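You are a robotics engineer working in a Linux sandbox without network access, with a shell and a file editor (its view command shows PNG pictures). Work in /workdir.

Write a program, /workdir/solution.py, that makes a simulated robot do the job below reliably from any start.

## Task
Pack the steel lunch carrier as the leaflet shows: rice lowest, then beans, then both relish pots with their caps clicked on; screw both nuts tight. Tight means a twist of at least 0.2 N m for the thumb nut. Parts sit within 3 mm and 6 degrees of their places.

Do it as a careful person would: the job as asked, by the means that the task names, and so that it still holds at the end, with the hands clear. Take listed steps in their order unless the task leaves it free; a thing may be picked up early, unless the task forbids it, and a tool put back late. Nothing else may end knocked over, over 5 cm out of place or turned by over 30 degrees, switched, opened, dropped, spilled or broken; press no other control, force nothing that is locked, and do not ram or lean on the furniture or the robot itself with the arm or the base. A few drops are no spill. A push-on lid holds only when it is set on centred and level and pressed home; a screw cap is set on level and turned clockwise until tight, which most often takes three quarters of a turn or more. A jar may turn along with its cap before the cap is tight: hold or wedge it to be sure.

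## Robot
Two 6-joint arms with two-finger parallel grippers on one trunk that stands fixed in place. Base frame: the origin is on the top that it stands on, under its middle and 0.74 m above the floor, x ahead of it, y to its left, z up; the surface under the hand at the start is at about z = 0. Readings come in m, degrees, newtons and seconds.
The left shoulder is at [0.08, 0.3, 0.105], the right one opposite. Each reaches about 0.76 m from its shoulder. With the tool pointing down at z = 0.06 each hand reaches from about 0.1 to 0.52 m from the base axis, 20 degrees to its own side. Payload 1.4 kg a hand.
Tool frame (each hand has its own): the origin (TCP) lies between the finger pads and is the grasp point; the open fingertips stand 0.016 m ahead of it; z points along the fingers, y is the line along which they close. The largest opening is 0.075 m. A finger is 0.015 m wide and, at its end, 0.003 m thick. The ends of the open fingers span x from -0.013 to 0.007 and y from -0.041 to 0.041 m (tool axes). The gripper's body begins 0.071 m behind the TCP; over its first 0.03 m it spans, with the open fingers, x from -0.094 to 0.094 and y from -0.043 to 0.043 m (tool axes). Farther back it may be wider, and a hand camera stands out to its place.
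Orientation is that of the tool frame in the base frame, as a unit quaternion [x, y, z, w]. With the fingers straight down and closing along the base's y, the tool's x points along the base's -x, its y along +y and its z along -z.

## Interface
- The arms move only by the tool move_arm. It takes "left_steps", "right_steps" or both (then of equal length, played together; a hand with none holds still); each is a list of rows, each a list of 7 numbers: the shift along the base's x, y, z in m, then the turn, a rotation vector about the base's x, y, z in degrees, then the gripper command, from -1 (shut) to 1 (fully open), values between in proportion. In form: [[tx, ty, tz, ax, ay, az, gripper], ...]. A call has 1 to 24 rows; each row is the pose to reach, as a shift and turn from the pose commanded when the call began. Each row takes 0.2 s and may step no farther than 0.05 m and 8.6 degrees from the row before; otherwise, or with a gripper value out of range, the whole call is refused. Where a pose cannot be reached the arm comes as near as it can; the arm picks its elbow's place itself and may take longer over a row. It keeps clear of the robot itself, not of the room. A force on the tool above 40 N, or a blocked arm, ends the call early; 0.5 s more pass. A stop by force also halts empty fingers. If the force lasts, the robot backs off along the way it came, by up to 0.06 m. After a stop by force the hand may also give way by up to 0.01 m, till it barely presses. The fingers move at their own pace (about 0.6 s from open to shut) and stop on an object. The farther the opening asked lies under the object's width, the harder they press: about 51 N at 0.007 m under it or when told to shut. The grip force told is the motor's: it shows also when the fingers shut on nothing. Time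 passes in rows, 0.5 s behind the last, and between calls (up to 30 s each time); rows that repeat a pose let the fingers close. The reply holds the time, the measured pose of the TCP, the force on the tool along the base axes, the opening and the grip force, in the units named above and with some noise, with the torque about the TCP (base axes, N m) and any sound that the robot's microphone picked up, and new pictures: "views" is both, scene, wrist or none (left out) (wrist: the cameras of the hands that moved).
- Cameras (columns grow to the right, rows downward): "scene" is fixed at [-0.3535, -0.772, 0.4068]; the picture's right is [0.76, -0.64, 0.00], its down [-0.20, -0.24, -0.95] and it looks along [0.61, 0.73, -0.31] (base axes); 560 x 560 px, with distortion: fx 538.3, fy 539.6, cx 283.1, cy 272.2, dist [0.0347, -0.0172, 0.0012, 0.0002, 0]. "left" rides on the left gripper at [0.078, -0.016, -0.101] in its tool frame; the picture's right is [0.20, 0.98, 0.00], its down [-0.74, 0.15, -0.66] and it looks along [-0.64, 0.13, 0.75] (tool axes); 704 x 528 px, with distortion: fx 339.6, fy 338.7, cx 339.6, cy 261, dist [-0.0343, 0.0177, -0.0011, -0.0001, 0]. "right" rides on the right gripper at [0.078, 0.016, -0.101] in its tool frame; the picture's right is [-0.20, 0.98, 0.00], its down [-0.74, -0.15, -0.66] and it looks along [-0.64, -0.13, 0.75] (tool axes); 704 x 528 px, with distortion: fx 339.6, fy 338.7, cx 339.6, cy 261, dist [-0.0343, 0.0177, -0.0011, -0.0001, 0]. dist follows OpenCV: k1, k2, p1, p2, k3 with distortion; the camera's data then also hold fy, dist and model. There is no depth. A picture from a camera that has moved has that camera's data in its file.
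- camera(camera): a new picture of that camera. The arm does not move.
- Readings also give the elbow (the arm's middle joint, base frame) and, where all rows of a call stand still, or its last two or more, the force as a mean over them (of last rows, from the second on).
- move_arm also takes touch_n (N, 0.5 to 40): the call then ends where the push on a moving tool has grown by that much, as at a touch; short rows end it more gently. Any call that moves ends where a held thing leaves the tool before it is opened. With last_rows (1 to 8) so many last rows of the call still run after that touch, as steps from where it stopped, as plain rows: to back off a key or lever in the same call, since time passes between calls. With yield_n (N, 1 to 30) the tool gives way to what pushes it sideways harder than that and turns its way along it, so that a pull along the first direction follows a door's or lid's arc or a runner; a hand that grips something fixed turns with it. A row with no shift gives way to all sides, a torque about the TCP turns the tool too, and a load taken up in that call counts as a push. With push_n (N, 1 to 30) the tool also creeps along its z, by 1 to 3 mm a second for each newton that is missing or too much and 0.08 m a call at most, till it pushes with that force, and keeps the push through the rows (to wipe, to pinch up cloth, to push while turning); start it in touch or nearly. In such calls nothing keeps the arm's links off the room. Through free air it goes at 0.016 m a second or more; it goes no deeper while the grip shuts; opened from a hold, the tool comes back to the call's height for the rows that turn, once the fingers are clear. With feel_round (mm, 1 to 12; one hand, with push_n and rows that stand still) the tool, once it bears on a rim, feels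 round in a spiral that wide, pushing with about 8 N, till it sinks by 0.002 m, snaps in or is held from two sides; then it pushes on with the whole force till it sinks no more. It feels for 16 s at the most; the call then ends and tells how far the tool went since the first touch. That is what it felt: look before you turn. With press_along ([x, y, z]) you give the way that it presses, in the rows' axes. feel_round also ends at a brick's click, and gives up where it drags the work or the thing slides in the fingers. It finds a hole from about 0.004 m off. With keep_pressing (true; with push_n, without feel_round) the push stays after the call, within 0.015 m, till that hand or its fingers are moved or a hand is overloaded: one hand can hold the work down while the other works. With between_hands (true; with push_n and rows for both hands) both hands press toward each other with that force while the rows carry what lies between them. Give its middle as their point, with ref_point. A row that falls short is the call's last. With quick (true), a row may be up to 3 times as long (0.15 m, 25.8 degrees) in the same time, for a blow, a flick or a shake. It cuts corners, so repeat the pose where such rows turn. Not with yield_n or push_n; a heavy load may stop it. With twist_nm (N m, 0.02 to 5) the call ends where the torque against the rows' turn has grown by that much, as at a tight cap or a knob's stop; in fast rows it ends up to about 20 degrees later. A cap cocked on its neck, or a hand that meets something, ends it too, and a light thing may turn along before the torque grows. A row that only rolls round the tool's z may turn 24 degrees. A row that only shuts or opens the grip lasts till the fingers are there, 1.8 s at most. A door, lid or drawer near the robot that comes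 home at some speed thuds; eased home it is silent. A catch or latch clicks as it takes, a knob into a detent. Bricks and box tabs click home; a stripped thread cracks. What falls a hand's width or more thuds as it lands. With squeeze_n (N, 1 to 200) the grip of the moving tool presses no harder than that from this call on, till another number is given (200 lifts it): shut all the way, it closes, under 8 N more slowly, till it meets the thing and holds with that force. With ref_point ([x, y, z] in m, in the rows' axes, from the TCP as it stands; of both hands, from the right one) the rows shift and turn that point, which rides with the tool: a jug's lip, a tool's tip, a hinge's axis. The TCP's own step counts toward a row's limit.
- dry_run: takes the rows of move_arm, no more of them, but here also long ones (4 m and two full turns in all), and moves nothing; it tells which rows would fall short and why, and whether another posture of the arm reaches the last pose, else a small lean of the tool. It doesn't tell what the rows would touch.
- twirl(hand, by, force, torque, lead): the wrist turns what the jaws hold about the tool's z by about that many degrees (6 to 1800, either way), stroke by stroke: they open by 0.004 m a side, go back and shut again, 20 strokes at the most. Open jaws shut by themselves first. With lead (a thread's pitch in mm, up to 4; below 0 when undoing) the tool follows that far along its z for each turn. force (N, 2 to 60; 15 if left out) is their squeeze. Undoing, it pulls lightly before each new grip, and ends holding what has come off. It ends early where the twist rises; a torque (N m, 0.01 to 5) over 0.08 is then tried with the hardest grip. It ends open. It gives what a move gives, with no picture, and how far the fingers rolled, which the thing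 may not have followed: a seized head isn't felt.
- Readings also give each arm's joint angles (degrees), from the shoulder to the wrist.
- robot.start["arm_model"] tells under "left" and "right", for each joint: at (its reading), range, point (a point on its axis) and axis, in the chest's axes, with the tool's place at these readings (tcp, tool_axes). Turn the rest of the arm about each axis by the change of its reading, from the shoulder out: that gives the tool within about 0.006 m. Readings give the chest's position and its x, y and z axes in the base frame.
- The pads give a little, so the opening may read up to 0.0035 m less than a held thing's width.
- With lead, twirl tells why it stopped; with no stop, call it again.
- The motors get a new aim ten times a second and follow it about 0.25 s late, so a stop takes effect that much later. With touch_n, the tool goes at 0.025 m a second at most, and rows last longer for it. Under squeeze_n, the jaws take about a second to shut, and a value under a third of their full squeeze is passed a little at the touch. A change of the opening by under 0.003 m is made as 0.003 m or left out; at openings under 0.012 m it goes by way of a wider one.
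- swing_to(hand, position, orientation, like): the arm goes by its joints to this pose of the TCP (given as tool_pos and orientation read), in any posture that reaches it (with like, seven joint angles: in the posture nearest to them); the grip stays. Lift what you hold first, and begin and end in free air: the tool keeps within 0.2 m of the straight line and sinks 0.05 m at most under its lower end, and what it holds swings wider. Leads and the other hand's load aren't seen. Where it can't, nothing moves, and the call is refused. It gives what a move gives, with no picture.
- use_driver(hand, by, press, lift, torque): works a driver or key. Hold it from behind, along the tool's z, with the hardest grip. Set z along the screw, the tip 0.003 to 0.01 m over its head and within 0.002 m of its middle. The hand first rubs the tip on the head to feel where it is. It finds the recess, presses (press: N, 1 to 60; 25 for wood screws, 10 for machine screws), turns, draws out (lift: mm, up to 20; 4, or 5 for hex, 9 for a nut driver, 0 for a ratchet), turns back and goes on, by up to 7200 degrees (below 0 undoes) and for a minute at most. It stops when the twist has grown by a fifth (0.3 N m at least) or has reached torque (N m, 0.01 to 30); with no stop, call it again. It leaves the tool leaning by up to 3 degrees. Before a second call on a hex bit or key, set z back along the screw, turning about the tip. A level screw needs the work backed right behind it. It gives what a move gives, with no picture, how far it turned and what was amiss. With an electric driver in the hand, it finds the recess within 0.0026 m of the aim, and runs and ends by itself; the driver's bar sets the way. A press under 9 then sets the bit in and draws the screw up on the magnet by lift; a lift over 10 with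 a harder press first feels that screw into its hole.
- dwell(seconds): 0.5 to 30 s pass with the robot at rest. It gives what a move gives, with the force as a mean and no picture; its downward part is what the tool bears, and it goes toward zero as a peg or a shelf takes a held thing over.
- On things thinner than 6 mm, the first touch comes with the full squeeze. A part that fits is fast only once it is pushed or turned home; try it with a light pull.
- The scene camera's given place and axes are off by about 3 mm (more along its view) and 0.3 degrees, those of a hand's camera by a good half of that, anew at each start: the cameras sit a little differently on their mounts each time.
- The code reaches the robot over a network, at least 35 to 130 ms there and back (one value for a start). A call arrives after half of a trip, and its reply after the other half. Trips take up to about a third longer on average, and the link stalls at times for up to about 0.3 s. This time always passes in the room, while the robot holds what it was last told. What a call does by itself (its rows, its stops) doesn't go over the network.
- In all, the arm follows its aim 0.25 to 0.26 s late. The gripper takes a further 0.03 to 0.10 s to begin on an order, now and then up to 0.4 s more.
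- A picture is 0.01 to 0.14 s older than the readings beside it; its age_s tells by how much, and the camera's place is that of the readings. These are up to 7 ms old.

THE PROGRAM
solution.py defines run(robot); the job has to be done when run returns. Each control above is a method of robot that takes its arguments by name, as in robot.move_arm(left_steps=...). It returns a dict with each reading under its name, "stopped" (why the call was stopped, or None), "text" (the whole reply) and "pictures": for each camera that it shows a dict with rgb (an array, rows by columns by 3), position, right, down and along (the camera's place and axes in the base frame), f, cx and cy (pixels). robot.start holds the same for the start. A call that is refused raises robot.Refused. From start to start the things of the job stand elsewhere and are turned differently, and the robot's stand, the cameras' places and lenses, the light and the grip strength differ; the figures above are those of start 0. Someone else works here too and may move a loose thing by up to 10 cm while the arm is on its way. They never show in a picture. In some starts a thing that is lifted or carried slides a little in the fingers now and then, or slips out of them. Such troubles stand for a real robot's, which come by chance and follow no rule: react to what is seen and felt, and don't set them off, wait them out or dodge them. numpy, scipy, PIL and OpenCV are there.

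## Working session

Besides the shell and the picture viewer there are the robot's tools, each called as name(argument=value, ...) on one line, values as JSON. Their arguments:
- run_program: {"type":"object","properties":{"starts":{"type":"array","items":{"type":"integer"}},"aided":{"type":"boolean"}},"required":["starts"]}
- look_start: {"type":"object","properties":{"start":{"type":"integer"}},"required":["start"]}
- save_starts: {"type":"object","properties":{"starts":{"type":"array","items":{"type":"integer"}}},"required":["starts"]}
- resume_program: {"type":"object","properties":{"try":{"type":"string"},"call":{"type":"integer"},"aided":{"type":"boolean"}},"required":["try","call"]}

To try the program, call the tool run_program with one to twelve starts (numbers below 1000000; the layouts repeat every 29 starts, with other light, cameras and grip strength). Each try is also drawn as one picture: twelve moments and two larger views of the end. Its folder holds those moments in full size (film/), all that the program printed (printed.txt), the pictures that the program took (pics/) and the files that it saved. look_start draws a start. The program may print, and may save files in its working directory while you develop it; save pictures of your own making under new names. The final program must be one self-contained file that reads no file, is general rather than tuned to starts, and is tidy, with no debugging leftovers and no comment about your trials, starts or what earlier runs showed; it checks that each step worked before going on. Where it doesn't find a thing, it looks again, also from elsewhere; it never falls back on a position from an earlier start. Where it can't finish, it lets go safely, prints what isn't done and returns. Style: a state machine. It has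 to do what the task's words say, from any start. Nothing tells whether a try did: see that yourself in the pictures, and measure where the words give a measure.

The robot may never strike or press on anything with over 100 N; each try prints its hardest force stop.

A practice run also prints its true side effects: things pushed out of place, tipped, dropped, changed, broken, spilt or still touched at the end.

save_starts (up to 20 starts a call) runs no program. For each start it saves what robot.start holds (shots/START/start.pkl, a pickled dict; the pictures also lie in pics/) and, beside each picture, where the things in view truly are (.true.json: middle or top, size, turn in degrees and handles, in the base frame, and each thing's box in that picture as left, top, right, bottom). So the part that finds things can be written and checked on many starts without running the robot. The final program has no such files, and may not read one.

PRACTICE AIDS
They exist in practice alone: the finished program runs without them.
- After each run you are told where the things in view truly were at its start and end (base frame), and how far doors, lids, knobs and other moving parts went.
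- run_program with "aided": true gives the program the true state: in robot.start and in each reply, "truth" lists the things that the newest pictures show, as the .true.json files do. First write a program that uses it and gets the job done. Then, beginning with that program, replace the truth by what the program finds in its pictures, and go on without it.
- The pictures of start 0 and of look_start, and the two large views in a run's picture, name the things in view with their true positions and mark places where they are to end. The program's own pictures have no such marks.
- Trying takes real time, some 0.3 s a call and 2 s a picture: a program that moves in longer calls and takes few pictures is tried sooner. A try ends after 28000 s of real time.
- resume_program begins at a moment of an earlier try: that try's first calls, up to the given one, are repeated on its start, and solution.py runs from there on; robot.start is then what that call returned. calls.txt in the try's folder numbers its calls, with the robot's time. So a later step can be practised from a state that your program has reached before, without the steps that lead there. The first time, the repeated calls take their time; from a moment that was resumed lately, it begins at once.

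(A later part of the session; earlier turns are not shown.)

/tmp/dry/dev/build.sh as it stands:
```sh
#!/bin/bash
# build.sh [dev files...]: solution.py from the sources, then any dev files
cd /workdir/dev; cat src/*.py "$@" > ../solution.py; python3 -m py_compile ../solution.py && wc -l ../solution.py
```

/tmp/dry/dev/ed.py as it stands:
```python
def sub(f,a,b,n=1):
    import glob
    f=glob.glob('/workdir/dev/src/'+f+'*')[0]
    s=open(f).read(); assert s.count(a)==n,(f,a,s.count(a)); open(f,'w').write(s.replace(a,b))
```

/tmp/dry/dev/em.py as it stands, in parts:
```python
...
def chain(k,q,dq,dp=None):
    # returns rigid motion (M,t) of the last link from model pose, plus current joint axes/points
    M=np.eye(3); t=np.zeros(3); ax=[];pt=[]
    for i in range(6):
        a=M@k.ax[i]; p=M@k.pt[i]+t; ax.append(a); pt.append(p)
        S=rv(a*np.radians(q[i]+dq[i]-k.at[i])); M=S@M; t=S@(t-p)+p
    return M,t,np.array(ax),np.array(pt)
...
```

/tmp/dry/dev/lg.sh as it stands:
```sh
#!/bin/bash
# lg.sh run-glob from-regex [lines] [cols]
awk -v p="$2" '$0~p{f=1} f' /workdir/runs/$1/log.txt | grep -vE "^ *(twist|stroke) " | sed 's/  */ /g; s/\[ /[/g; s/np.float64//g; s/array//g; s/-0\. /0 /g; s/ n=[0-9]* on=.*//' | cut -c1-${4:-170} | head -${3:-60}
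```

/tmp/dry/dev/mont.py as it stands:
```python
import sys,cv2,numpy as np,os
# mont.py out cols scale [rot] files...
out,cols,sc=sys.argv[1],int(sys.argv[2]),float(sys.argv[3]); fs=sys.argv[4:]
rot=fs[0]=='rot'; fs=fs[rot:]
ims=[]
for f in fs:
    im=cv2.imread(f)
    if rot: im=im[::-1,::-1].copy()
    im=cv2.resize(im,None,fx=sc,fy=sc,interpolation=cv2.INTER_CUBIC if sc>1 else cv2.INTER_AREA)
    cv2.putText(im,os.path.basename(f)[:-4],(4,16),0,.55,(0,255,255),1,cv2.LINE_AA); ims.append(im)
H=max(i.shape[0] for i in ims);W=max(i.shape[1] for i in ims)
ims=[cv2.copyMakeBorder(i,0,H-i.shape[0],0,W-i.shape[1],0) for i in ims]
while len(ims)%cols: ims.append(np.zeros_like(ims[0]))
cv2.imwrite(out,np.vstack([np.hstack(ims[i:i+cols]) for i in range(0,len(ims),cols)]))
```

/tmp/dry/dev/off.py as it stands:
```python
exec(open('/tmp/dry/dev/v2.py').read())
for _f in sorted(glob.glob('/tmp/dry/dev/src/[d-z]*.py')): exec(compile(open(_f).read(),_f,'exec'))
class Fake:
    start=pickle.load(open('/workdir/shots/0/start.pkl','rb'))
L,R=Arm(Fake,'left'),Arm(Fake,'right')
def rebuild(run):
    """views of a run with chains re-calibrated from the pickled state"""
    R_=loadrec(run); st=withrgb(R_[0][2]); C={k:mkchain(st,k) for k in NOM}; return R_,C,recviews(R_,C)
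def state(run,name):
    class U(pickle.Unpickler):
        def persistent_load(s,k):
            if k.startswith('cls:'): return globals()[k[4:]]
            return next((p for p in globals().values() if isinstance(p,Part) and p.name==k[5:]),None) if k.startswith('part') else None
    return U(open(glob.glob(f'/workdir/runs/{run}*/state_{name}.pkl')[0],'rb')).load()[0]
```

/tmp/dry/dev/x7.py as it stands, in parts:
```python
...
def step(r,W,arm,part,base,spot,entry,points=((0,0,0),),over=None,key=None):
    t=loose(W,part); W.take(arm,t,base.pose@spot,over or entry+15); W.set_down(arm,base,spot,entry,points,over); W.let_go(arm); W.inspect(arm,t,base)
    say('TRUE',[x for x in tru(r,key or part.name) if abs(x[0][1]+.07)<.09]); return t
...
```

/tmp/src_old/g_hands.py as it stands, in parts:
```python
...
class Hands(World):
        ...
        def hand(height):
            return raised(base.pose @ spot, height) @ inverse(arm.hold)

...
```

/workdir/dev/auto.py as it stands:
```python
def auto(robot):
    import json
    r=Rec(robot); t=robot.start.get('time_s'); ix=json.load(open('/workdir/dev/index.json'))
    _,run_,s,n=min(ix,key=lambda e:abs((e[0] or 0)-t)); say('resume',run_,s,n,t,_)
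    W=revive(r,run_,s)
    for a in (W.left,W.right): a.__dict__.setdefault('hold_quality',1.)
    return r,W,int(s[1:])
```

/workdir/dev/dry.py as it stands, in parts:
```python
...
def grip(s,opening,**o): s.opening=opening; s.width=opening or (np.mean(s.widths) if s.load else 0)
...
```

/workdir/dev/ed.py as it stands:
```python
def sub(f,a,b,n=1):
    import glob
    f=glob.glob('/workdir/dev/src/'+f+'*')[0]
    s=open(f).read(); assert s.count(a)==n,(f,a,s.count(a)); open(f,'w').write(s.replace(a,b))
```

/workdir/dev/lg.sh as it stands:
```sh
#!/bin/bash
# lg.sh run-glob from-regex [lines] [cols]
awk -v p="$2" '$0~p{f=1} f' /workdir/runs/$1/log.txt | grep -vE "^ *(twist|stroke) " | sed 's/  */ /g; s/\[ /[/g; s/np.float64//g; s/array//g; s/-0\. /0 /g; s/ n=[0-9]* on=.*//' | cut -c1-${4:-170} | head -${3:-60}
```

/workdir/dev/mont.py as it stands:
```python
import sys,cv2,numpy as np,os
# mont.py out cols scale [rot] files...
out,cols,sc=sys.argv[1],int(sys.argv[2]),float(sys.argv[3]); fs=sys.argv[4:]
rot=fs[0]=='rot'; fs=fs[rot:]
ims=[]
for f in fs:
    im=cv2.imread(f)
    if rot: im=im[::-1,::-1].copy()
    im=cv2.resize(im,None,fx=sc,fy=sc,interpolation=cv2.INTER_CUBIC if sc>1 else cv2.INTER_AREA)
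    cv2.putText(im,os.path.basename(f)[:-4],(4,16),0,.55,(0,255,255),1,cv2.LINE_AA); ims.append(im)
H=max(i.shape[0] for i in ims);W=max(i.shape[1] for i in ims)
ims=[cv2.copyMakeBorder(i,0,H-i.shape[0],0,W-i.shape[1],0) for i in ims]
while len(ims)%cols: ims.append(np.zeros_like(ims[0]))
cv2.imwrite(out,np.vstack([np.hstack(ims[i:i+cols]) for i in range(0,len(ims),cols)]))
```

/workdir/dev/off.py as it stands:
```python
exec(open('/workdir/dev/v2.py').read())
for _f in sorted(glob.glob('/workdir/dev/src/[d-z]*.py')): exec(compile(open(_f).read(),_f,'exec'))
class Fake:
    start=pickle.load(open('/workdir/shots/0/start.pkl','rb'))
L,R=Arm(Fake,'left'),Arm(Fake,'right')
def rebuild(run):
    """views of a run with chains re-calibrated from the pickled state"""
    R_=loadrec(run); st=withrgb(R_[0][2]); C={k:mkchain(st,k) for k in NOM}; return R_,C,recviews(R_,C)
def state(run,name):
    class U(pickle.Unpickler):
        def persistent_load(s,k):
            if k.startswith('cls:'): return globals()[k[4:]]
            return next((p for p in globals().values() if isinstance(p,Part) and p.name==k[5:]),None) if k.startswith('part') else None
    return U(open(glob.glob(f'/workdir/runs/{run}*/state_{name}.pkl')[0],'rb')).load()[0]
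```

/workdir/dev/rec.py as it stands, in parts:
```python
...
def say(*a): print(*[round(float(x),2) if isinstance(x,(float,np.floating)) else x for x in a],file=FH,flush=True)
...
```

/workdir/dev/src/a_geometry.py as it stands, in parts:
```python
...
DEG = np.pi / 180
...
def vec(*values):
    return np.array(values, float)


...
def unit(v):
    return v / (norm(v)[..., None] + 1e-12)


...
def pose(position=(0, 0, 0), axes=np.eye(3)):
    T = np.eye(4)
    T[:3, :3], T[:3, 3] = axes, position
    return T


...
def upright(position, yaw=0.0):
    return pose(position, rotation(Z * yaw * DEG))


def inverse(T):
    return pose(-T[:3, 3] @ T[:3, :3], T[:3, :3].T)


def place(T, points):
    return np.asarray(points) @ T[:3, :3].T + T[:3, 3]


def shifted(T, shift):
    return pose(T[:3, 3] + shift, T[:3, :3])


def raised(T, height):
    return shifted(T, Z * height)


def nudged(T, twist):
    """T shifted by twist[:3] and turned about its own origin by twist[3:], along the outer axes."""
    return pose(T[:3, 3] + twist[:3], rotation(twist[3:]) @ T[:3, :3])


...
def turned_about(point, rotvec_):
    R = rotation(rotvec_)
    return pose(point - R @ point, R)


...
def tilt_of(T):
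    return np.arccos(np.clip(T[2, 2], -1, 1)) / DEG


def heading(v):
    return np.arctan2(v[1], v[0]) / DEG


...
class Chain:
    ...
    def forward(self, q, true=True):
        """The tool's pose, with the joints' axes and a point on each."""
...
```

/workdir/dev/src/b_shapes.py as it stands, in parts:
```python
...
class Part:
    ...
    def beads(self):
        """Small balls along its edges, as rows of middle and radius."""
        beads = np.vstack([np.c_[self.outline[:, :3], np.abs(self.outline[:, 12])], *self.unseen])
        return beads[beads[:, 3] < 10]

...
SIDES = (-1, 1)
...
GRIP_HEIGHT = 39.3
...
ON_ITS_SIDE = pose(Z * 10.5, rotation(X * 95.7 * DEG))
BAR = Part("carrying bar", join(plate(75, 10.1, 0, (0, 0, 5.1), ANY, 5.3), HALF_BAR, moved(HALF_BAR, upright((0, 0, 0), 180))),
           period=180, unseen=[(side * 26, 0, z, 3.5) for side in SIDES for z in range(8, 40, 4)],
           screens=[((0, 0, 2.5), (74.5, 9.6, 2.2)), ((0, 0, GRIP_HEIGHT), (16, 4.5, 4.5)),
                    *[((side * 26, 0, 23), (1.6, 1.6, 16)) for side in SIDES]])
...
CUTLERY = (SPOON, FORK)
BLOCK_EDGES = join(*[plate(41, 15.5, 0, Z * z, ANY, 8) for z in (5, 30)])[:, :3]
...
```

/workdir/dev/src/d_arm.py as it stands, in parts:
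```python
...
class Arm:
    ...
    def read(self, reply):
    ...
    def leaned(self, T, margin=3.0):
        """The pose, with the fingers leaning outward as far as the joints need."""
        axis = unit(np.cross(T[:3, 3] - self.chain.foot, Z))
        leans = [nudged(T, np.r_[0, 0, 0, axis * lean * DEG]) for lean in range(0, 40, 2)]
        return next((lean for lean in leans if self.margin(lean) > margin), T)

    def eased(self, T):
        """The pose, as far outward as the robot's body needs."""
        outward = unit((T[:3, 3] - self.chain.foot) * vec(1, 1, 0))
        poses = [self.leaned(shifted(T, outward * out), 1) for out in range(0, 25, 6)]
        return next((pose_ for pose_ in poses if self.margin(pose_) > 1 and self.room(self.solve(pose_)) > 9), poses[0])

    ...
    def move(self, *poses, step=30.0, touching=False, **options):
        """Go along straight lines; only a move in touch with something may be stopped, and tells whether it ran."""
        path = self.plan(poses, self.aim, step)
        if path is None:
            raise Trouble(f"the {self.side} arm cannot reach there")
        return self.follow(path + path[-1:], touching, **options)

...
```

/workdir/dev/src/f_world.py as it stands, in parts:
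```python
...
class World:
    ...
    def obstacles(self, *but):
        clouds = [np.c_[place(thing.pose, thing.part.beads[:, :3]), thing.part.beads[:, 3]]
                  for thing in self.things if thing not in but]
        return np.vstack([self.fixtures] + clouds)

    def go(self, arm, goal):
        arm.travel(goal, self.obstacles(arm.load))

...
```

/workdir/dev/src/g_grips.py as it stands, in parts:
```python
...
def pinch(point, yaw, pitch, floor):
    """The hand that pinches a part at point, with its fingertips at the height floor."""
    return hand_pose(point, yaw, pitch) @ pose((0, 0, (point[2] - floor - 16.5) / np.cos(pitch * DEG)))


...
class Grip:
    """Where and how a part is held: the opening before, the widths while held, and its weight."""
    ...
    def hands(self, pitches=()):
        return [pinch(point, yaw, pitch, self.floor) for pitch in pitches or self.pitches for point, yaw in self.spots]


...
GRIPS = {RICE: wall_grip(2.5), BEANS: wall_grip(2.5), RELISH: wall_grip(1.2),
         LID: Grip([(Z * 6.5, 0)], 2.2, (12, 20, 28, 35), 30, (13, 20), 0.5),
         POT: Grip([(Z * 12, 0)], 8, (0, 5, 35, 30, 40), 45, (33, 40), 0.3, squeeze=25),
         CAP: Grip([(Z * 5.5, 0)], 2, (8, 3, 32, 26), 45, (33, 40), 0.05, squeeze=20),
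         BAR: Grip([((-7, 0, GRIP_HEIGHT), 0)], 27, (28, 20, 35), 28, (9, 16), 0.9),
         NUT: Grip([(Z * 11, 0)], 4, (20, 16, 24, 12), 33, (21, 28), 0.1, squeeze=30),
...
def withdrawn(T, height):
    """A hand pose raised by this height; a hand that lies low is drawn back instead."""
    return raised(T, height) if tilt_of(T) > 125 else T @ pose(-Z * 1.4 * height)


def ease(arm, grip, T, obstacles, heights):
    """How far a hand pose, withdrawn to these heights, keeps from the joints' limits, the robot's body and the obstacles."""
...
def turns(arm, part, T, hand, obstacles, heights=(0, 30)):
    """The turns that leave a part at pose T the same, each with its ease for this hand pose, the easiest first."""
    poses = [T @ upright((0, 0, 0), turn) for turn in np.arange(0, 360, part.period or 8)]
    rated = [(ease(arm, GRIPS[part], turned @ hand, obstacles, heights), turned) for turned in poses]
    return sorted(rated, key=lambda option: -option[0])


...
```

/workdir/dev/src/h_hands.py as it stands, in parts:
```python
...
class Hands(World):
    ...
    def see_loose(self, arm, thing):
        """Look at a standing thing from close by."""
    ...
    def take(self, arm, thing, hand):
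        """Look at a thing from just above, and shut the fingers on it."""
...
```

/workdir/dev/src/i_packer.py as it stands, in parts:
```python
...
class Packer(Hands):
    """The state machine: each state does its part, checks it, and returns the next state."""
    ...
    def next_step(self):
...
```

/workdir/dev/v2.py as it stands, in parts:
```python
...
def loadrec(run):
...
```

View /tmp/m.png

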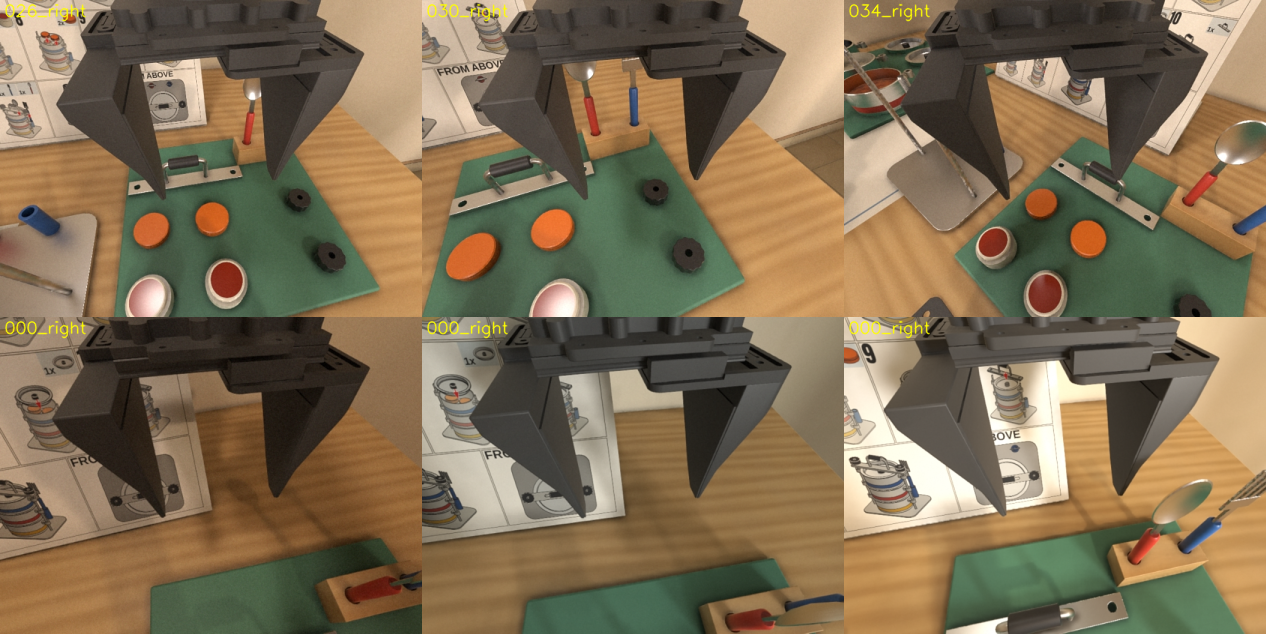

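```bash
cd /workdir/dev && python3 - <<'E'
from ed import sub
sub('h_','''        yaws = (0, -15, 15, -30, 30, -45, 45) if thing.part.period else (0,)
''','''        yaws = (0, -15, 15, -30, 30, -45, 45) if thing.part.period else (0,)
        inset, reach = (-25, 245) if thing.part is BAR else (thing.part.radius, 220)
''')
sub('h_','True) > thing.part.radius]','True) > inset]')
sub('h_','arm.chain.foot) - 220))','arm.chain.foot) - reach))')
E
(timeout 400 python3 dryb.py 1 5 9 > /tmp/b1.txt 2>&1 &  timeout 400 python3 dryb.py 2 6 7 8 > /tmp/b2.txt 2>&1; wait); cut -c1-250 /tmp/b1.txt /tmp/b2.txt
```

```text
1 [ 263. -221.] 62 [8.8, 8.8, 8.8] [(210, -9.4, 310.0, -290.0), (210, -9.4, 310.0, -290.0)] [] {'carrying bar: the carrying bar cannot be gripped': 3, 'Not done: carrying bar': 1} 36s
1 [ 272. -243.] 107 [8.6, 7.7, 8.6] [(210, -9.4, 310.0, -290.0), (210, -4.5, 280.0, -180.0)] [] {'carrying bar: the carrying bar cannot be gripped': 3, 'Not done: carrying bar': 1} 60s
1 [ 256. -231.] -112 [-1.2, -1.2, -1.2] [(210, -3.4, 280.0, -180.0), (210, -3.4, 280.0, -180.0)] [] {'carrying bar: the carrying bar cannot be gripped': 3, 'Not done: carrying bar': 1} 16s
1 [ 249. -250.] -75 [4.4, 3.3, 4.4] [(210, -6.1, 290.0, -230.0), (210, -3.4, 280.0, -180.0)] [] {'carrying bar: the carrying bar cannot be gripped': 3, 'Not done: carrying bar': 1} 66s
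5 [ 232. -271.] -60 [1.5, 1.5, 1.5] [(210, -27.2, 290.0, -310.0), (210, -27.2, 290.0, -310.0)] [] {'carrying bar: the carrying bar cannot be gripped': 3, 'Not done: carrying bar': 1} 17s
5 [ 246. -233.] 118 [4.4, 4.0, 4.4] [(210, -10.6, 310.0, -300.0), (210, -21.2, 300.0, -210.0)] [] {'carrying bar: the carrying bar cannot be gripped': 3, 'Not done: carrying bar': 1} 70s
2 [ 242. -249.] -81 [2.5, 2.2, 2.5] [(210, -3.4, 290.0, -200.0), (210, -2.3, 310.0, -290.0)] [] {'carrying bar: the carrying bar cannot be gripped': 3, 'Not done: carrying bar': 1} 56s
2 [ 249. -233.] 100 [8.7, 9.0] [(210, 3.3, 310.0, -290.0)] [] {} 9s
2 [ 268. -213.] 118 [8.4, 9.0] [(210, 1.0, 310.0, -290.0)] [] {} 9s
2 [ 266. -257.] 81 [7.2, 9.0] [(210, 1.0, 310.0, -290.0)] [] {} 9s
6 [ 261. -236.] 64 [8.8, 8.9] [(85, 8.8, 300.0, -310.0)] [] {} 7s
6 [ 297. -303.] -64 [4.6, 8.9] [(210, 3.5, 310.0, -320.0)] [] {} 11s
6 [ 296. -225.] -120 [5.1, 8.9] [(139, 7.0, 290.0, -200.0)] [] {} 8s
6 [ 297. -261.] -85 [8.6, 8.9] [(85, 8.8, 300.0, -310.0)] [] {} 8s
7 [ 340. -196.] 88 [8.5, 8.5, 8.8] [(210, -14.1, 300.0, -320.0), (210, 6.1, 290.0, -270.0)] [] {} 17s
7 [ 302. -251.] -93 [7.3, 8.7, 8.9] [(210, -14.1, 300.0, -320.0), (89, 7.1, 290.0, -200.0)] [] {} 16s
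7 [ 318. -221.] 120 [8.3, 8.7, 8.8] [(210, -5.3, 310.0, -310.0), (210, 6.1, 290.0, -270.0)] [] {} 18s
7 [ 326. -177.] 73 [8.8, 8.8, 2.3] [(210, -14.1, 300.0, -320.0), (210, -14.1, 300.0, -320.0)] [] {'carrying bar: the carrying bar cannot be gripped': 3, 'Not done: carrying bar': 1} 53s
```

```bash
cd /workdir/dev && cp -r src src_roll && python3 - <<'E'
from ed import sub
# back to the plain raise
sub('g_','''def withdrawn(T, height):
    """A hand pose raised by this height; a hand that lies low is drawn back instead."""
    return raised(T, height) if tilt_of(T) > 125 else T @ pose(-Z * 1.4 * height)


''','')
sub('g_','withdrawn to these heights','raised to these heights')
sub('g_','(withdrawn(T, height) for height in heights)','(raised(T, height) for height in heights)')
sub('h_','withdrawn(arm.pose, 25)','raised(arm.pose, 25)')
sub('g_','''        shallow = [pinch(Z * GRIP_HEIGHT, 0, pitch, GRIP_HEIGHT - 4) for pitch in (0, 12, -12, 24)]
        return [hands] + [[turned_about(Z * GRIP_HEIGHT, X * side * 85 * DEG) @ hand for hand in shallow] for side in SIDES]
''','''        return [hands] + [[inverse(ON_ITS_SIDE) @ pinch(point, side * yaw, side * pitch, END_GRIP.floor)]
                          for pitch in END_GRIP.pitches for point, yaw in END_GRIP.spots for side in SIDES]
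''')
sub('g_','''def spare_hands(part):''','''def grip_of(part, hand):
    return END_GRIP if part is BAR and abs(hand[0, 1]) > 0.7 else GRIPS[part]


def spare_hands(part):''')
sub('g_','''0.2, lift=45)}
''','''0.2, lift=45)}
END_GRIP = Grip([(place(ON_ITS_SIDE, Z * 26), 90)], 1.5, (35, 27, 19), 72, (53, 62), 0.9)
''')
sub('g_','''    return nudged(hand, np.r_[0, 0, 0, X * (np.clip(roll, -60, 60) - roll) * DEG])''','''    return nudged(hand, np.r_[0, 0, 0, -X * 25 * DEG * np.sign(roll)]) if abs(roll) > 55 else hand''')
sub('g_','ease(arm, GRIPS[part], turned @ hand','ease(arm, grip_of(part, hand), turned @ hand')
sub('h_','''        yaws = (0, -15, 15, -30, 30, -45, 45) if thing.part.period else (0,)
        inset, reach = (-25, 245) if thing.part is BAR else (thing.part.radius, 220)
''','''        yaws = (0, -30, 30, -60, 60, 90) if thing.part.period else (0,)
''')
sub('h_','True) > inset]','True) > thing.part.radius]')
sub('h_','arm.chain.foot) - reach))','arm.chain.foot) - 220))')
sub('h_','''        grip = GRIPS[thing.part]
        goal = thing.pose @ hand''','''        grip = grip_of(thing.part, hand)
        goal = thing.pose @ hand''')
sub('h_','''        arm.grip(GRIPS[thing.part].opening)
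''','''        arm.grip(grip_of(thing.part, inverse(arm.hold)).opening)
''')
sub('i_','''            arm.grip(GRIPS[thing.part].opening)
''','''            arm.grip(grip_of(thing.part, self.hand).opening)
''')
sub('i_','arm, thing, grip = self.arm, self.step.thing, GRIPS[self.step.part]','arm, thing, grip = self.arm, self.step.thing, grip_of(self.step.part, self.hand)')
E
(timeout 400 python3 dryb.py 1 5 9 3 > /tmp/b1.txt 2>&1 &  timeout 400 python3 dryb.py 2 6 7 8 > /tmp/b2.txt 2>&1; wait); cut -c1-250 /tmp/b1.txt /tmp/b2.txt
```

```text
1 [ 263. -221.] 62 [6.5, 8.9] [(12, 8.6, 260.0, -210.0)] [] {} 7s
1 [ 272. -243.] 107 [7.3, 8.9] [(12, 8.6, 260.0, -210.0)] [] {} 7s
1 [ 256. -231.] -112 [3.5, 8.9] [(157, 8.7, 260.0, -260.0)] [] {} 9s
1 [ 249. -250.] -75 [] [] [] {'carrying bar: the carrying bar cannot be gripped': 3, 'Not done: carrying bar': 1} 0s
5 [ 232. -271.] -60 [] [] [] {'carrying bar: the carrying bar cannot be gripped': 3, 'Not done: carrying bar': 1} 0s
5 [ 246. -233.] 118 [5.7, 7.2] [(20, 7.4, 270.0, -240.0)] [] {} 6s
5 [ 292. -192.] 84 [2.3, 7.2] [(20, 7.4, 270.0, -240.0)] [] {} 7s
5 [ 277. -270.] -87 [] [] [] {'carrying bar: the carrying bar cannot be gripped': 3, 'Not done: carrying bar': 1} 0s
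9 [ 292. -273.] 86 [3.9, 8.9] [(20, 8.6, 270.0, -240.0)] [] {} 7s
9 [ 233. -275.] -70 [] [] [] {'carrying bar: the carrying bar cannot be gripped': 3, 'Not done: carrying bar': 1} 0s
9 [ 297. -198.] 79 [4.3, 8.9] [(20, 8.6, 270.0, -240.0)] [] {} 7s
9 [ 249. -202.] 77 [4.1, 9.0] [(5, 8.0, 280.0, -290.0)] [] {} 6s
3 [ 255. -210.] -114 [3.6, 8.9] [(46, 8.7, 260.0, -200.0)] [] {} 7s
3 [ 280. -240.] -86 [6.8, 8.9] [(14, 8.7, 260.0, -210.0)] [] {} 6s
3 [ 295. -187.] -104 [] [] [] {'carrying bar: the carrying bar cannot be gripped': 3, 'Not done: carrying bar': 1} 0s
3 [ 292. -254.] 59 [6.7, 8.9] [(14, 8.6, 260.0, -210.0)] [] {} 6s
2 [ 242. -249.] -81 [] [] [] {'carrying bar: the carrying bar cannot be gripped': 3, 'Not done: carrying bar': 1} 1s
2 [ 249. -233.] 100 [6.1, 8.4] [(2, 8.6, 280.0, -300.0)] [] {} 4s
2 [ 268. -213.] 118 [3.1, 8.4] [(2, 8.6, 280.0, -300.0)] [] {} 5s
2 [ 266. -257.] 81 [6.0, 8.4] [(2, 8.6, 280.0, -300.0)] [] {} 6s
6 [ 261. -236.] 64 [8.9, 8.9] [(3, 8.7, 280.0, -300.0)] [] {} 4s
6 [ 297. -303.] -64 [6.8, 9.0] [(1, 8.8, 280.0, -300.0)] [] {} 4s
6 [ 296. -225.] -120 [] [] [] {'carrying bar: the carrying bar cannot be gripped': 3, 'Not done: carrying bar': 1} 0s
6 [ 297. -261.] -85 [6.6, 9.0] [(1, 8.8, 280.0, -300.0)] [] {} 4s
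7 [ 340. -196.] 88 [-1.6, 8.9] [(24, 8.6, 270.0, -240.0)] [] {} 8s
7 [ 302. -251.] -93 [8.6, 8.9] [(28, 8.7, 270.0, -230.0)] [] {} 9s
7 [ 318. -221.] 120 [1.8, 8.9] [(24, 8.6, 270.0, -240.0)] [] {} 7s
7 [ 326. -177.] 73 [3.7, 8.9] [(24, 8.6, 270.0, -240.0)] [] {} 7s
8 [ 264. -265.] 89 [9.0, 8.9] [(2, 8.4, 280.0, -300.0)] [] {} 6s
8 [ 255. -258.] -108 [4.0, 8.9] [(159, 8.7, 250.0, -230.0)] [] {} 11s
8 [ 294. -234.] -105 [4.7, 8.9] [(62, 7.4, 270.0, -270.0)] [] {} 7s
8 [ 280. -211.] 115 [5.4, 8.9] [(2, 8.4, 280.0, -300.0)] [] {} 6s
```

```bash
cd /workdir/dev && python3 - <<'E'
from ed import sub
sub('g_','''        return [hands] + [[inverse(ON_ITS_SIDE) @ pinch(point, side * yaw, side * pitch, END_GRIP.floor)]
                          for pitch in END_GRIP.pitches for point, yaw in END_GRIP.spots for side in SIDES]
''','''        return [hands] + [[inverse(ON_ITS_SIDE) @ pinch(point, yaw * np.sign(pitch), pitch, END_GRIP.floor)]
                          for pitch in END_GRIP.pitches for point, yaw in END_GRIP.spots]
''')
sub('g_','1.5, (35, 27, 19), 72','1.5, (35, -35, 27, -30, 19), 72')
sub('g_','''def grip_of(part, hand):
''','''def grip_of(part, hand):
    """The grip that goes with a hand pose: a bar that lies on its side is held by the ends of its handle."""
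''')
E
cat > x16.py <<'E'
def run(robot):
    r,W,k=auto(robot)
    W.survey_tray_=None
    a,b=(t.at for t in W.things if t.part in CUTLERY); W.fixtures=np.c_[place(upright((a+b)/2,heading(a-b)),BLOCK_EDGES),np.ones(len(BLOCK_EDGES))]
    for arm in (W.left,W.right):
        if arm is W.right: W.floors[arm]=cv2.convexHull(np.vstack([W.floors[arm].reshape(-1,2)]+[place(t.pose,t.part.beads[:,:3])[:,:2] for t in W.things if t not in W.packed]).astype(np.float32))
    W.steps=W.steps[:k+1]
    Packer.finish=lambda W: None
    st=W.next_step(); st=st(); arm=W.arm
    bar=next(t for t in W.things if t.part is BAR); W.step.thing=bar
    toward=r.n%2==0
    p0,p1=(-12,40) if toward else (32,-20)
    hand=pinch(Z*26,90,p0,14)
    rating,T=turns(arm,BAR,bar.pose,hand,W.obstacles(bar))[0]; say('topple',toward,rating); bar.pose=T
    arm.opening=72; W.go(arm,arm.eased(raised(T@hand,30))); W.see_loose(arm,bar); W.take(arm,bar,hand)
    arm.move(raised(arm.pose,25),step=10)
    back=unit((arm.chain.foot-bar.at)*vec(1,1,0))*(-15 if toward else 45)+vec(0,15,0)
    G=shifted(bar.pose@turned_about(Z*0,X*(p1-p0)*DEG),back+Z*11)@hand
    arm.move(raised(G,20),G,step=8,touching=True)
    arm.grip(75); arm.load=None; arm.move(arm.leaned(raised(arm.pose,45),1),step=10)
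    W.hand=GRIPS[BAR].hands()[0]
    W.run(W.look_round)
E
./build.sh rec.py auto.py x16.py
```

```text
2163 ../solution.py
```

resume_program(try="049_start119", call=316, aided=true)

```text
start 119: the program ran to its end; ended at 721 s after 72 calls; force stops 0; side effects: none; picture: runs/058_start119/film.png
truly, at the start (base frame, m): lunch carrier frame middle [0.196, -0.071, 0.084], turned -105.0 degrees; rice tin middle [0.205, 0.314, 0.031], turned 0.0 degrees; dished tin lid middle [0.363, 0.444, 0.015], turned 180.0 degrees; bean tin middle [0.205, 0.184, 0.031], turned 0.0 degrees; dished tin lid middle [0.363, 0.314, 0.015], turned 180.0 degrees; relish tin middle [0.205, 0.444, 0.031], turned 0.0 degrees; dished tin lid middle [0.363, 0.184, 0.015], turned 180.0 degrees; relish pot middle [0.163, -0.226, 0.02], turned 179.0 degrees; relish pot middle [0.162, -0.294, 0.02], turned 179.0 degrees; carrying bar middle [0.292, -0.273, 0.032], turned -91.0 degrees; red lunch spoon middle [0.321, -0.363, 0.078], turned -91.0 degrees; blue lunch fork middle [0.321, -0.413, 0.077], turned -91.0 degrees; relish pot cap middle [0.231, -0.227, 0.013], turned 179.0 degrees; thumb nut middle [0.161, -0.401, 0.016], turned 179.0 degrees; relish pot cap middle [0.23, -0.295, 0.013], turned 179.0 degrees; thumb nut middle [0.229, -0.402, 0.016], turned 179.0 degrees
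truly, at the end (base frame, m): lunch carrier frame middle [0.196, -0.071, 0.084], turned -105.0 degrees; rice tin middle [0.182, -0.067, 0.029], turned -104.0 degrees; dished tin lid middle [0.183, -0.067, 0.048], turned 124.0 degrees; bean tin middle [0.181, -0.067, 0.077], turned -105.0 degrees; dished tin lid middle [0.181, -0.067, 0.096], turned 132.0 degrees; relish tin middle [0.182, -0.066, 0.125], turned -105.0 degrees; dished tin lid middle [0.182, -0.067, 0.144], turned 130.0 degrees; carrying bar middle [0.182, -0.067, 0.174], turned -105.0 degrees; red lunch spoon middle [0.32, -0.363, 0.078], turned -91.0 degrees; blue lunch fork middle [0.32, -0.413, 0.077], turned -91.0 degrees; thumb nut middle [0.16, -0.401, 0.016], turned 179.0 degrees; large green board middle [0.275, 0.314, 0.004], turned -90.0 degrees; small green board middle [0.246, -0.317, 0.019], turned -91.0 degrees; green checked napkin middle [0.552, 0.398, 0.02], its own corners [[0.562, 0.414, 0.001], [0.458, 0.465, 0.001], [0.479, 0.312, 0.001], [0.632, 0.33, 0.011]], 27% lying open; lunch carrier leaflet middle [0.532, -0.107, 0.133], turned -84.0 degrees
carrying bar: the carrying bar is not where it was
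```

```bash
cd /workdir/dev && ./lg.sh 058_start119 'resume' 80 190; python3 mont.py /tmp/m.png 3 0.4 $(ls -tr ../runs/058_start119/p*.jpg | head -9)
```

```text
resume 049_start119 s10 316 543.7 543.7
== state s10 at call 316
clock 0.02 cpu 0.58 sim 543.7
===== carrying bar
topple False 6.03
 loose 0.87 [-1.21 -0.3 0 0 0. 0.02] [0.3 0.08 0.05 0.04 -0.22 0.01]
 shut 56.8 50.0 [0.15 -0.25 -0.55 -0.11 0.11 -0.39]
> look_round 331
 seen carrying bar 0.85 (([248.53, -263.2 , 18.5 ]), (89.26329135181786), (95.70008304335137))
 seen carrying bar 0.82 (([249.39, -263.28, 16.03]), (91.3000730967768), (95.3846234655991))
> start_over 337
> choose 337
 suited [(5.5, 28), (5.5, 20), (5.5, 35)]
 grasp carrying bar 4.21 [249.39 -263.28 16.03] pitch 60.7 yaw 1.3
 spot 895 2 8.65 [280. -300. 8.]
> pick 337
 # 338 move_arm {'the right forearm leant on something, up to 4 N': ''}
 loose 0.85 [0.99 2.51 0. 0 0. -2.57] [-0.25 -0.63 -0.99 -0.16 -0.4 0.07]
 nb thumb nut 0.63 0.76
 # 341 move_arm {'the right forearm leant on something, up to 15 N': ''}
 # 342 move_arm {'the right forearm leant on something, up to 5 N': ''}
 rebase [-0.08 1.02 0.77 -0.02 -0.1 -0.07]
 shut 56.0 50.3 [-1.39 -0.64 1.05 -0.16 0.39 0.11]
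 load [0.72, 0.89] 4 [-1.33 0.75 4.31 -4.93 3.88 1.18] 56.0
> put_aside 347
 rebase [0. -1.04 -0.99 0.72 -0.02 0.03]
 rebase [0.95 2. -0.33 -0.34 1.93 0.69]
> choose 353
 suited [(5.5, 28), (5.5, 20), (5.5, 35)]
 # 354 dry_run {'every row is in reach': ''}
 grasp carrying bar 7.95 [273.39 -283.65 8. ] pitch 20.0 yaw 25.38
> pick 354
 loose 0.22 [1.89 -0.63 0 0 0. -3.37] [-0.47 0.16 0.18 0.19 -0.14 0.1 ]
TROUBLE the carrying bar is not where it was 357
> seek 357
> look_round 357
 seen carrying bar 0.94 (([278.09, -289.98, 8. ]), (23.7721164301412), (0.000704546924909514))
 seen carrying bar 0.95 (([278.18, -289.63, 7.5 ]), (23.64300872514953), (0.6425226621571264))
> start_over 363
> choose 363
 suited [(5.5, 28), (5.5, 20), (5.5, 35)]
 # 364 dry_run {'every row is in reach': ''}
 grasp carrying bar 8.91 [278.18 -289.63 7.5 ] pitch 20.0 yaw 23.64
> pick 364
 loose 0.88 [-0.72 0.04 0.28 -0.06 -0.66 -0.08] [0.1 0 -0.07 0 0 0 ]
 shut 13.2 50.7 [-0.24 0.84 0.04 0.04 -0.02 0.18]
 load [0.75, 0.69] 4 [0.28 -0.94 -0.05 -0.72 -0.22 -0.09] 13.2
> carry 372
 carry 8.97
 load [0.73, 0.66] 4 [0. 0.3 -0.07 0.09 -0.09 -0.15] 13.2
 carrier 0.65 153 [0 -0.11 -0.04] [0. 0.51 -1.01 -0.02 -0.07 0.1 ]
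 carrier 0.5 172 [0.03 -0.81 -0.38] [0 0.11 -0.68 -0.12 -0.01 0.01]
 base [-0.07 -0.02 0 0. 0. -0.01]
> line_up 375
 load [0.66, 0.58] 4 [-0.06 0.04 0.1 0.06 -0.1 0.07] 13.2
 carrier 0.74 343 [0. -0.12 -0.03] [0 0.55 -0.88 0.04 -0.12 0.08]
 carrier 0.62 343 [0.16 -0.66 -0.12] [-0.02 0.09 -0.83 0.02 -0.12 0. ]
 base [0.07 -0.09 0 0. 0. 0. ]
 set [-0.17 -0.33 -0.56 -0.09 -0.35 -0.61]
> lower 381
 down 6.0 [-0.7 0.18 0.21 -0.57 0.15 -0.06] [1.3 1.1 0.3]
 push [-0.26 0.55 -0.21 0.06 0.46 -0.29] [0.7 2. -0.5]
 down 0 [-0.26 0.55 -0.21 0.06 0.46 -0.29] [0.7 2. -0.5]
> release 383
> inspect 386
 carrier 0.7 188 [-0.06 -0.12 -0.02] [0.26 0.56 -0.37 -0.08 -0.11 0.04]
 carrier 0.57 191 [-0.24 -0.7 -0.09] [0.03 0.1 -0.28 -0.11 -0.1 0. ]
 base [0.06 0. 0 0 0. -0.03]
 PLACED carrying bar [0.97, 0.86, 0.84] [-0.47 -0.86 0.02 0.26 0.2 -0.04] ('TRUE', ([-0.2, -0.5, 150. ]), 0, 0)
> next_step 388
== state s11 at call 388
clock 155.48 cpu 81.79 sim None
> <lambda> 388
```

View /tmp/m.png

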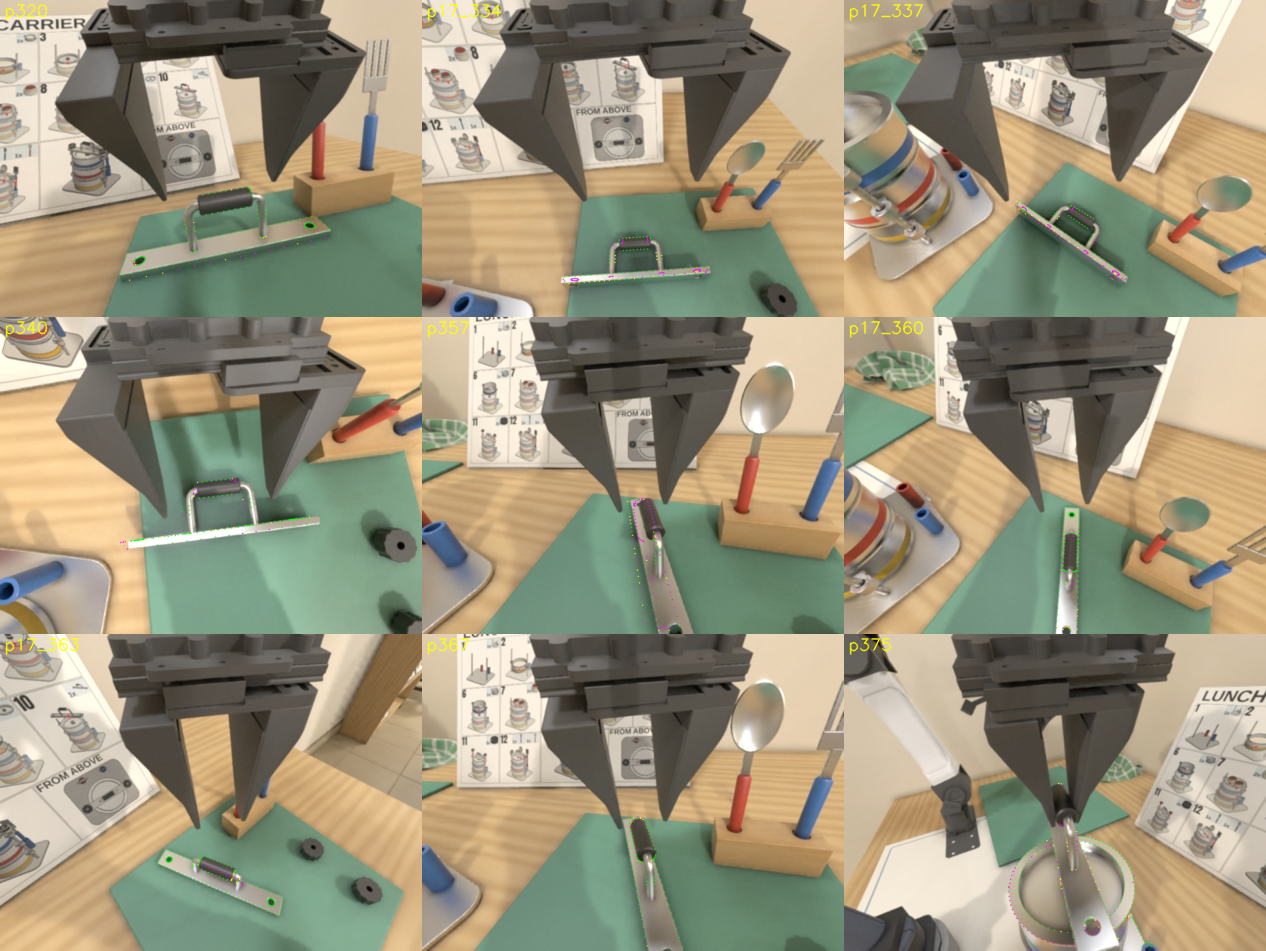

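```bash
cd /workdir/dev && grep -c 'leant' ../runs/0[3-5]*/log.txt | grep -v ':0'; grep -h 'leant' ../runs/0[3-5]*/log.txt | sed 's/.*move_arm//' | sort | uniq -c | sort -rn | head; python3 - <<'E'
exec(open('/workdir/dev/off.py').read())
R_=loadrec('058_start119')
for i in range(21,30):
    k,kw,r=R_[i]
    if 'right_tool_pos' in r: print(i+316,k,r['right_tool_pos'],r['right_joint angles'],r['right_elbow'],r['right_contact_force'])
k,kw,r=R_[25]; print(r['text'][-600:])
q=np.array(r['right_joint angles'])[R.chain.real]*DEG; print(R.chain.forward(q,False)[2])
E
ls ../runs/058_start119/film; python3 mont.py /tmp/m.png 3 0.75 ../runs/058_start119/film/0[2-7]*
```

```text
../runs/058_start119/log.txt:3
      1  {'the right forearm leant on something, up to 5 N': ''}
      1  {'the right forearm leant on something, up to 4 N': ''}
      1  {'the right forearm leant on something, up to 15 N': ''}
338 move_arm [0.2864, -0.2617, 0.0527] [3.3, 29.6, 0.0, 96.5, 83.4, 82.1, 3.0] [0.2102, -0.2909, 0.3339] [-5.3, 0.3, 1.6]
339 dwell [0.2864, -0.2616, 0.0528] [3.3, 29.6, 0.0, 96.5, 83.4, 82.0, 2.9] [0.2099, -0.291, 0.3348] [-3.7, 0.8, 1.3]
341 move_arm [0.2864, -0.2605, 0.022] [2.5, 33.6, 0.0, 98.9, 78.3, 80.8, 4.2] [0.2259, -0.2931, 0.325] [-2.6, 0.8, 3.0]
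342 move_arm [0.2848, -0.2603, 0.0217] [2.5, 33.6, 0.0, 99.2, 78.3, 80.8, 4.4] [0.2259, -0.2931, 0.325] [0.8, -0.2, 3.2]
343 move_arm [0.2835, -0.26, 0.0214] [2.6, 33.6, 0.0, 99.4, 78.4, 80.8, 4.5] [0.2259, -0.2931, 0.325] [1.8, -0.2, 3.7]
344 move_arm [0.2822, -0.2601, 0.0214] [2.6, 33.7, 0.0, 99.5, 78.5, 80.8, 4.5] [0.226, -0.2919, 0.3252] [0.8, -1.2, 4.7]
345 move_arm [0.2784, -0.2606, 0.0434] [2.5, 32.0, 0.0, 97.7, 83.5, 80.8, 4.3] [0.2199, -0.293, 0.3289] [-0.1, -0.2, -2.6]
 -15.4, 0.0, 105.8, 79.0, 89.0, -5.3]
left_elbow: [0.01, 0.3029, 0.3599]
right_tool_pos: [0.2864, -0.2605, 0.022]
right_orientation: [0.036, 0.961, 0.061, -0.269]
right_contact_force: [-2.6, 0.8, 3.0]
right_torque: [-0.04, -0.01, 0.04]
right_width: 0.0716
right_finger_force: 0.1
right_joint angles: [2.5, 33.6, 0.0, 98.9, 78.3, 80.8, 4.2]
right_elbow: [0.2259, -0.2931, 0.325]
right joints allow a turn about the tool's z of: [110.0, -120.0]
the right forearm leant on something, up to 15 N
chest position: [0.0, 0.0001, 0.1048]
chest axes: [[1.0, 0.0, 0.0001], [0.0, 1.0, 0.0], [-0.0001, 0.0, 1.0]]
[[  60.   -300.1    64.2 ]
 [  79.98 -299.25  105.1 ]
 [ 225.91 -292.8   325.  ]
 [ 446.93 -283.18  203.75]
 [ 442.91 -283.38  119.95]
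 [ 390.96 -280.01  110.2 ]]
00_0s.png
01_29s.png
02_75s.png
03_98s.png
04_130s.png
05_171s.png
06_235s.png
07_294s.png
08_373s.png
09_476s.png
10_606s.png
11_721s.png
```

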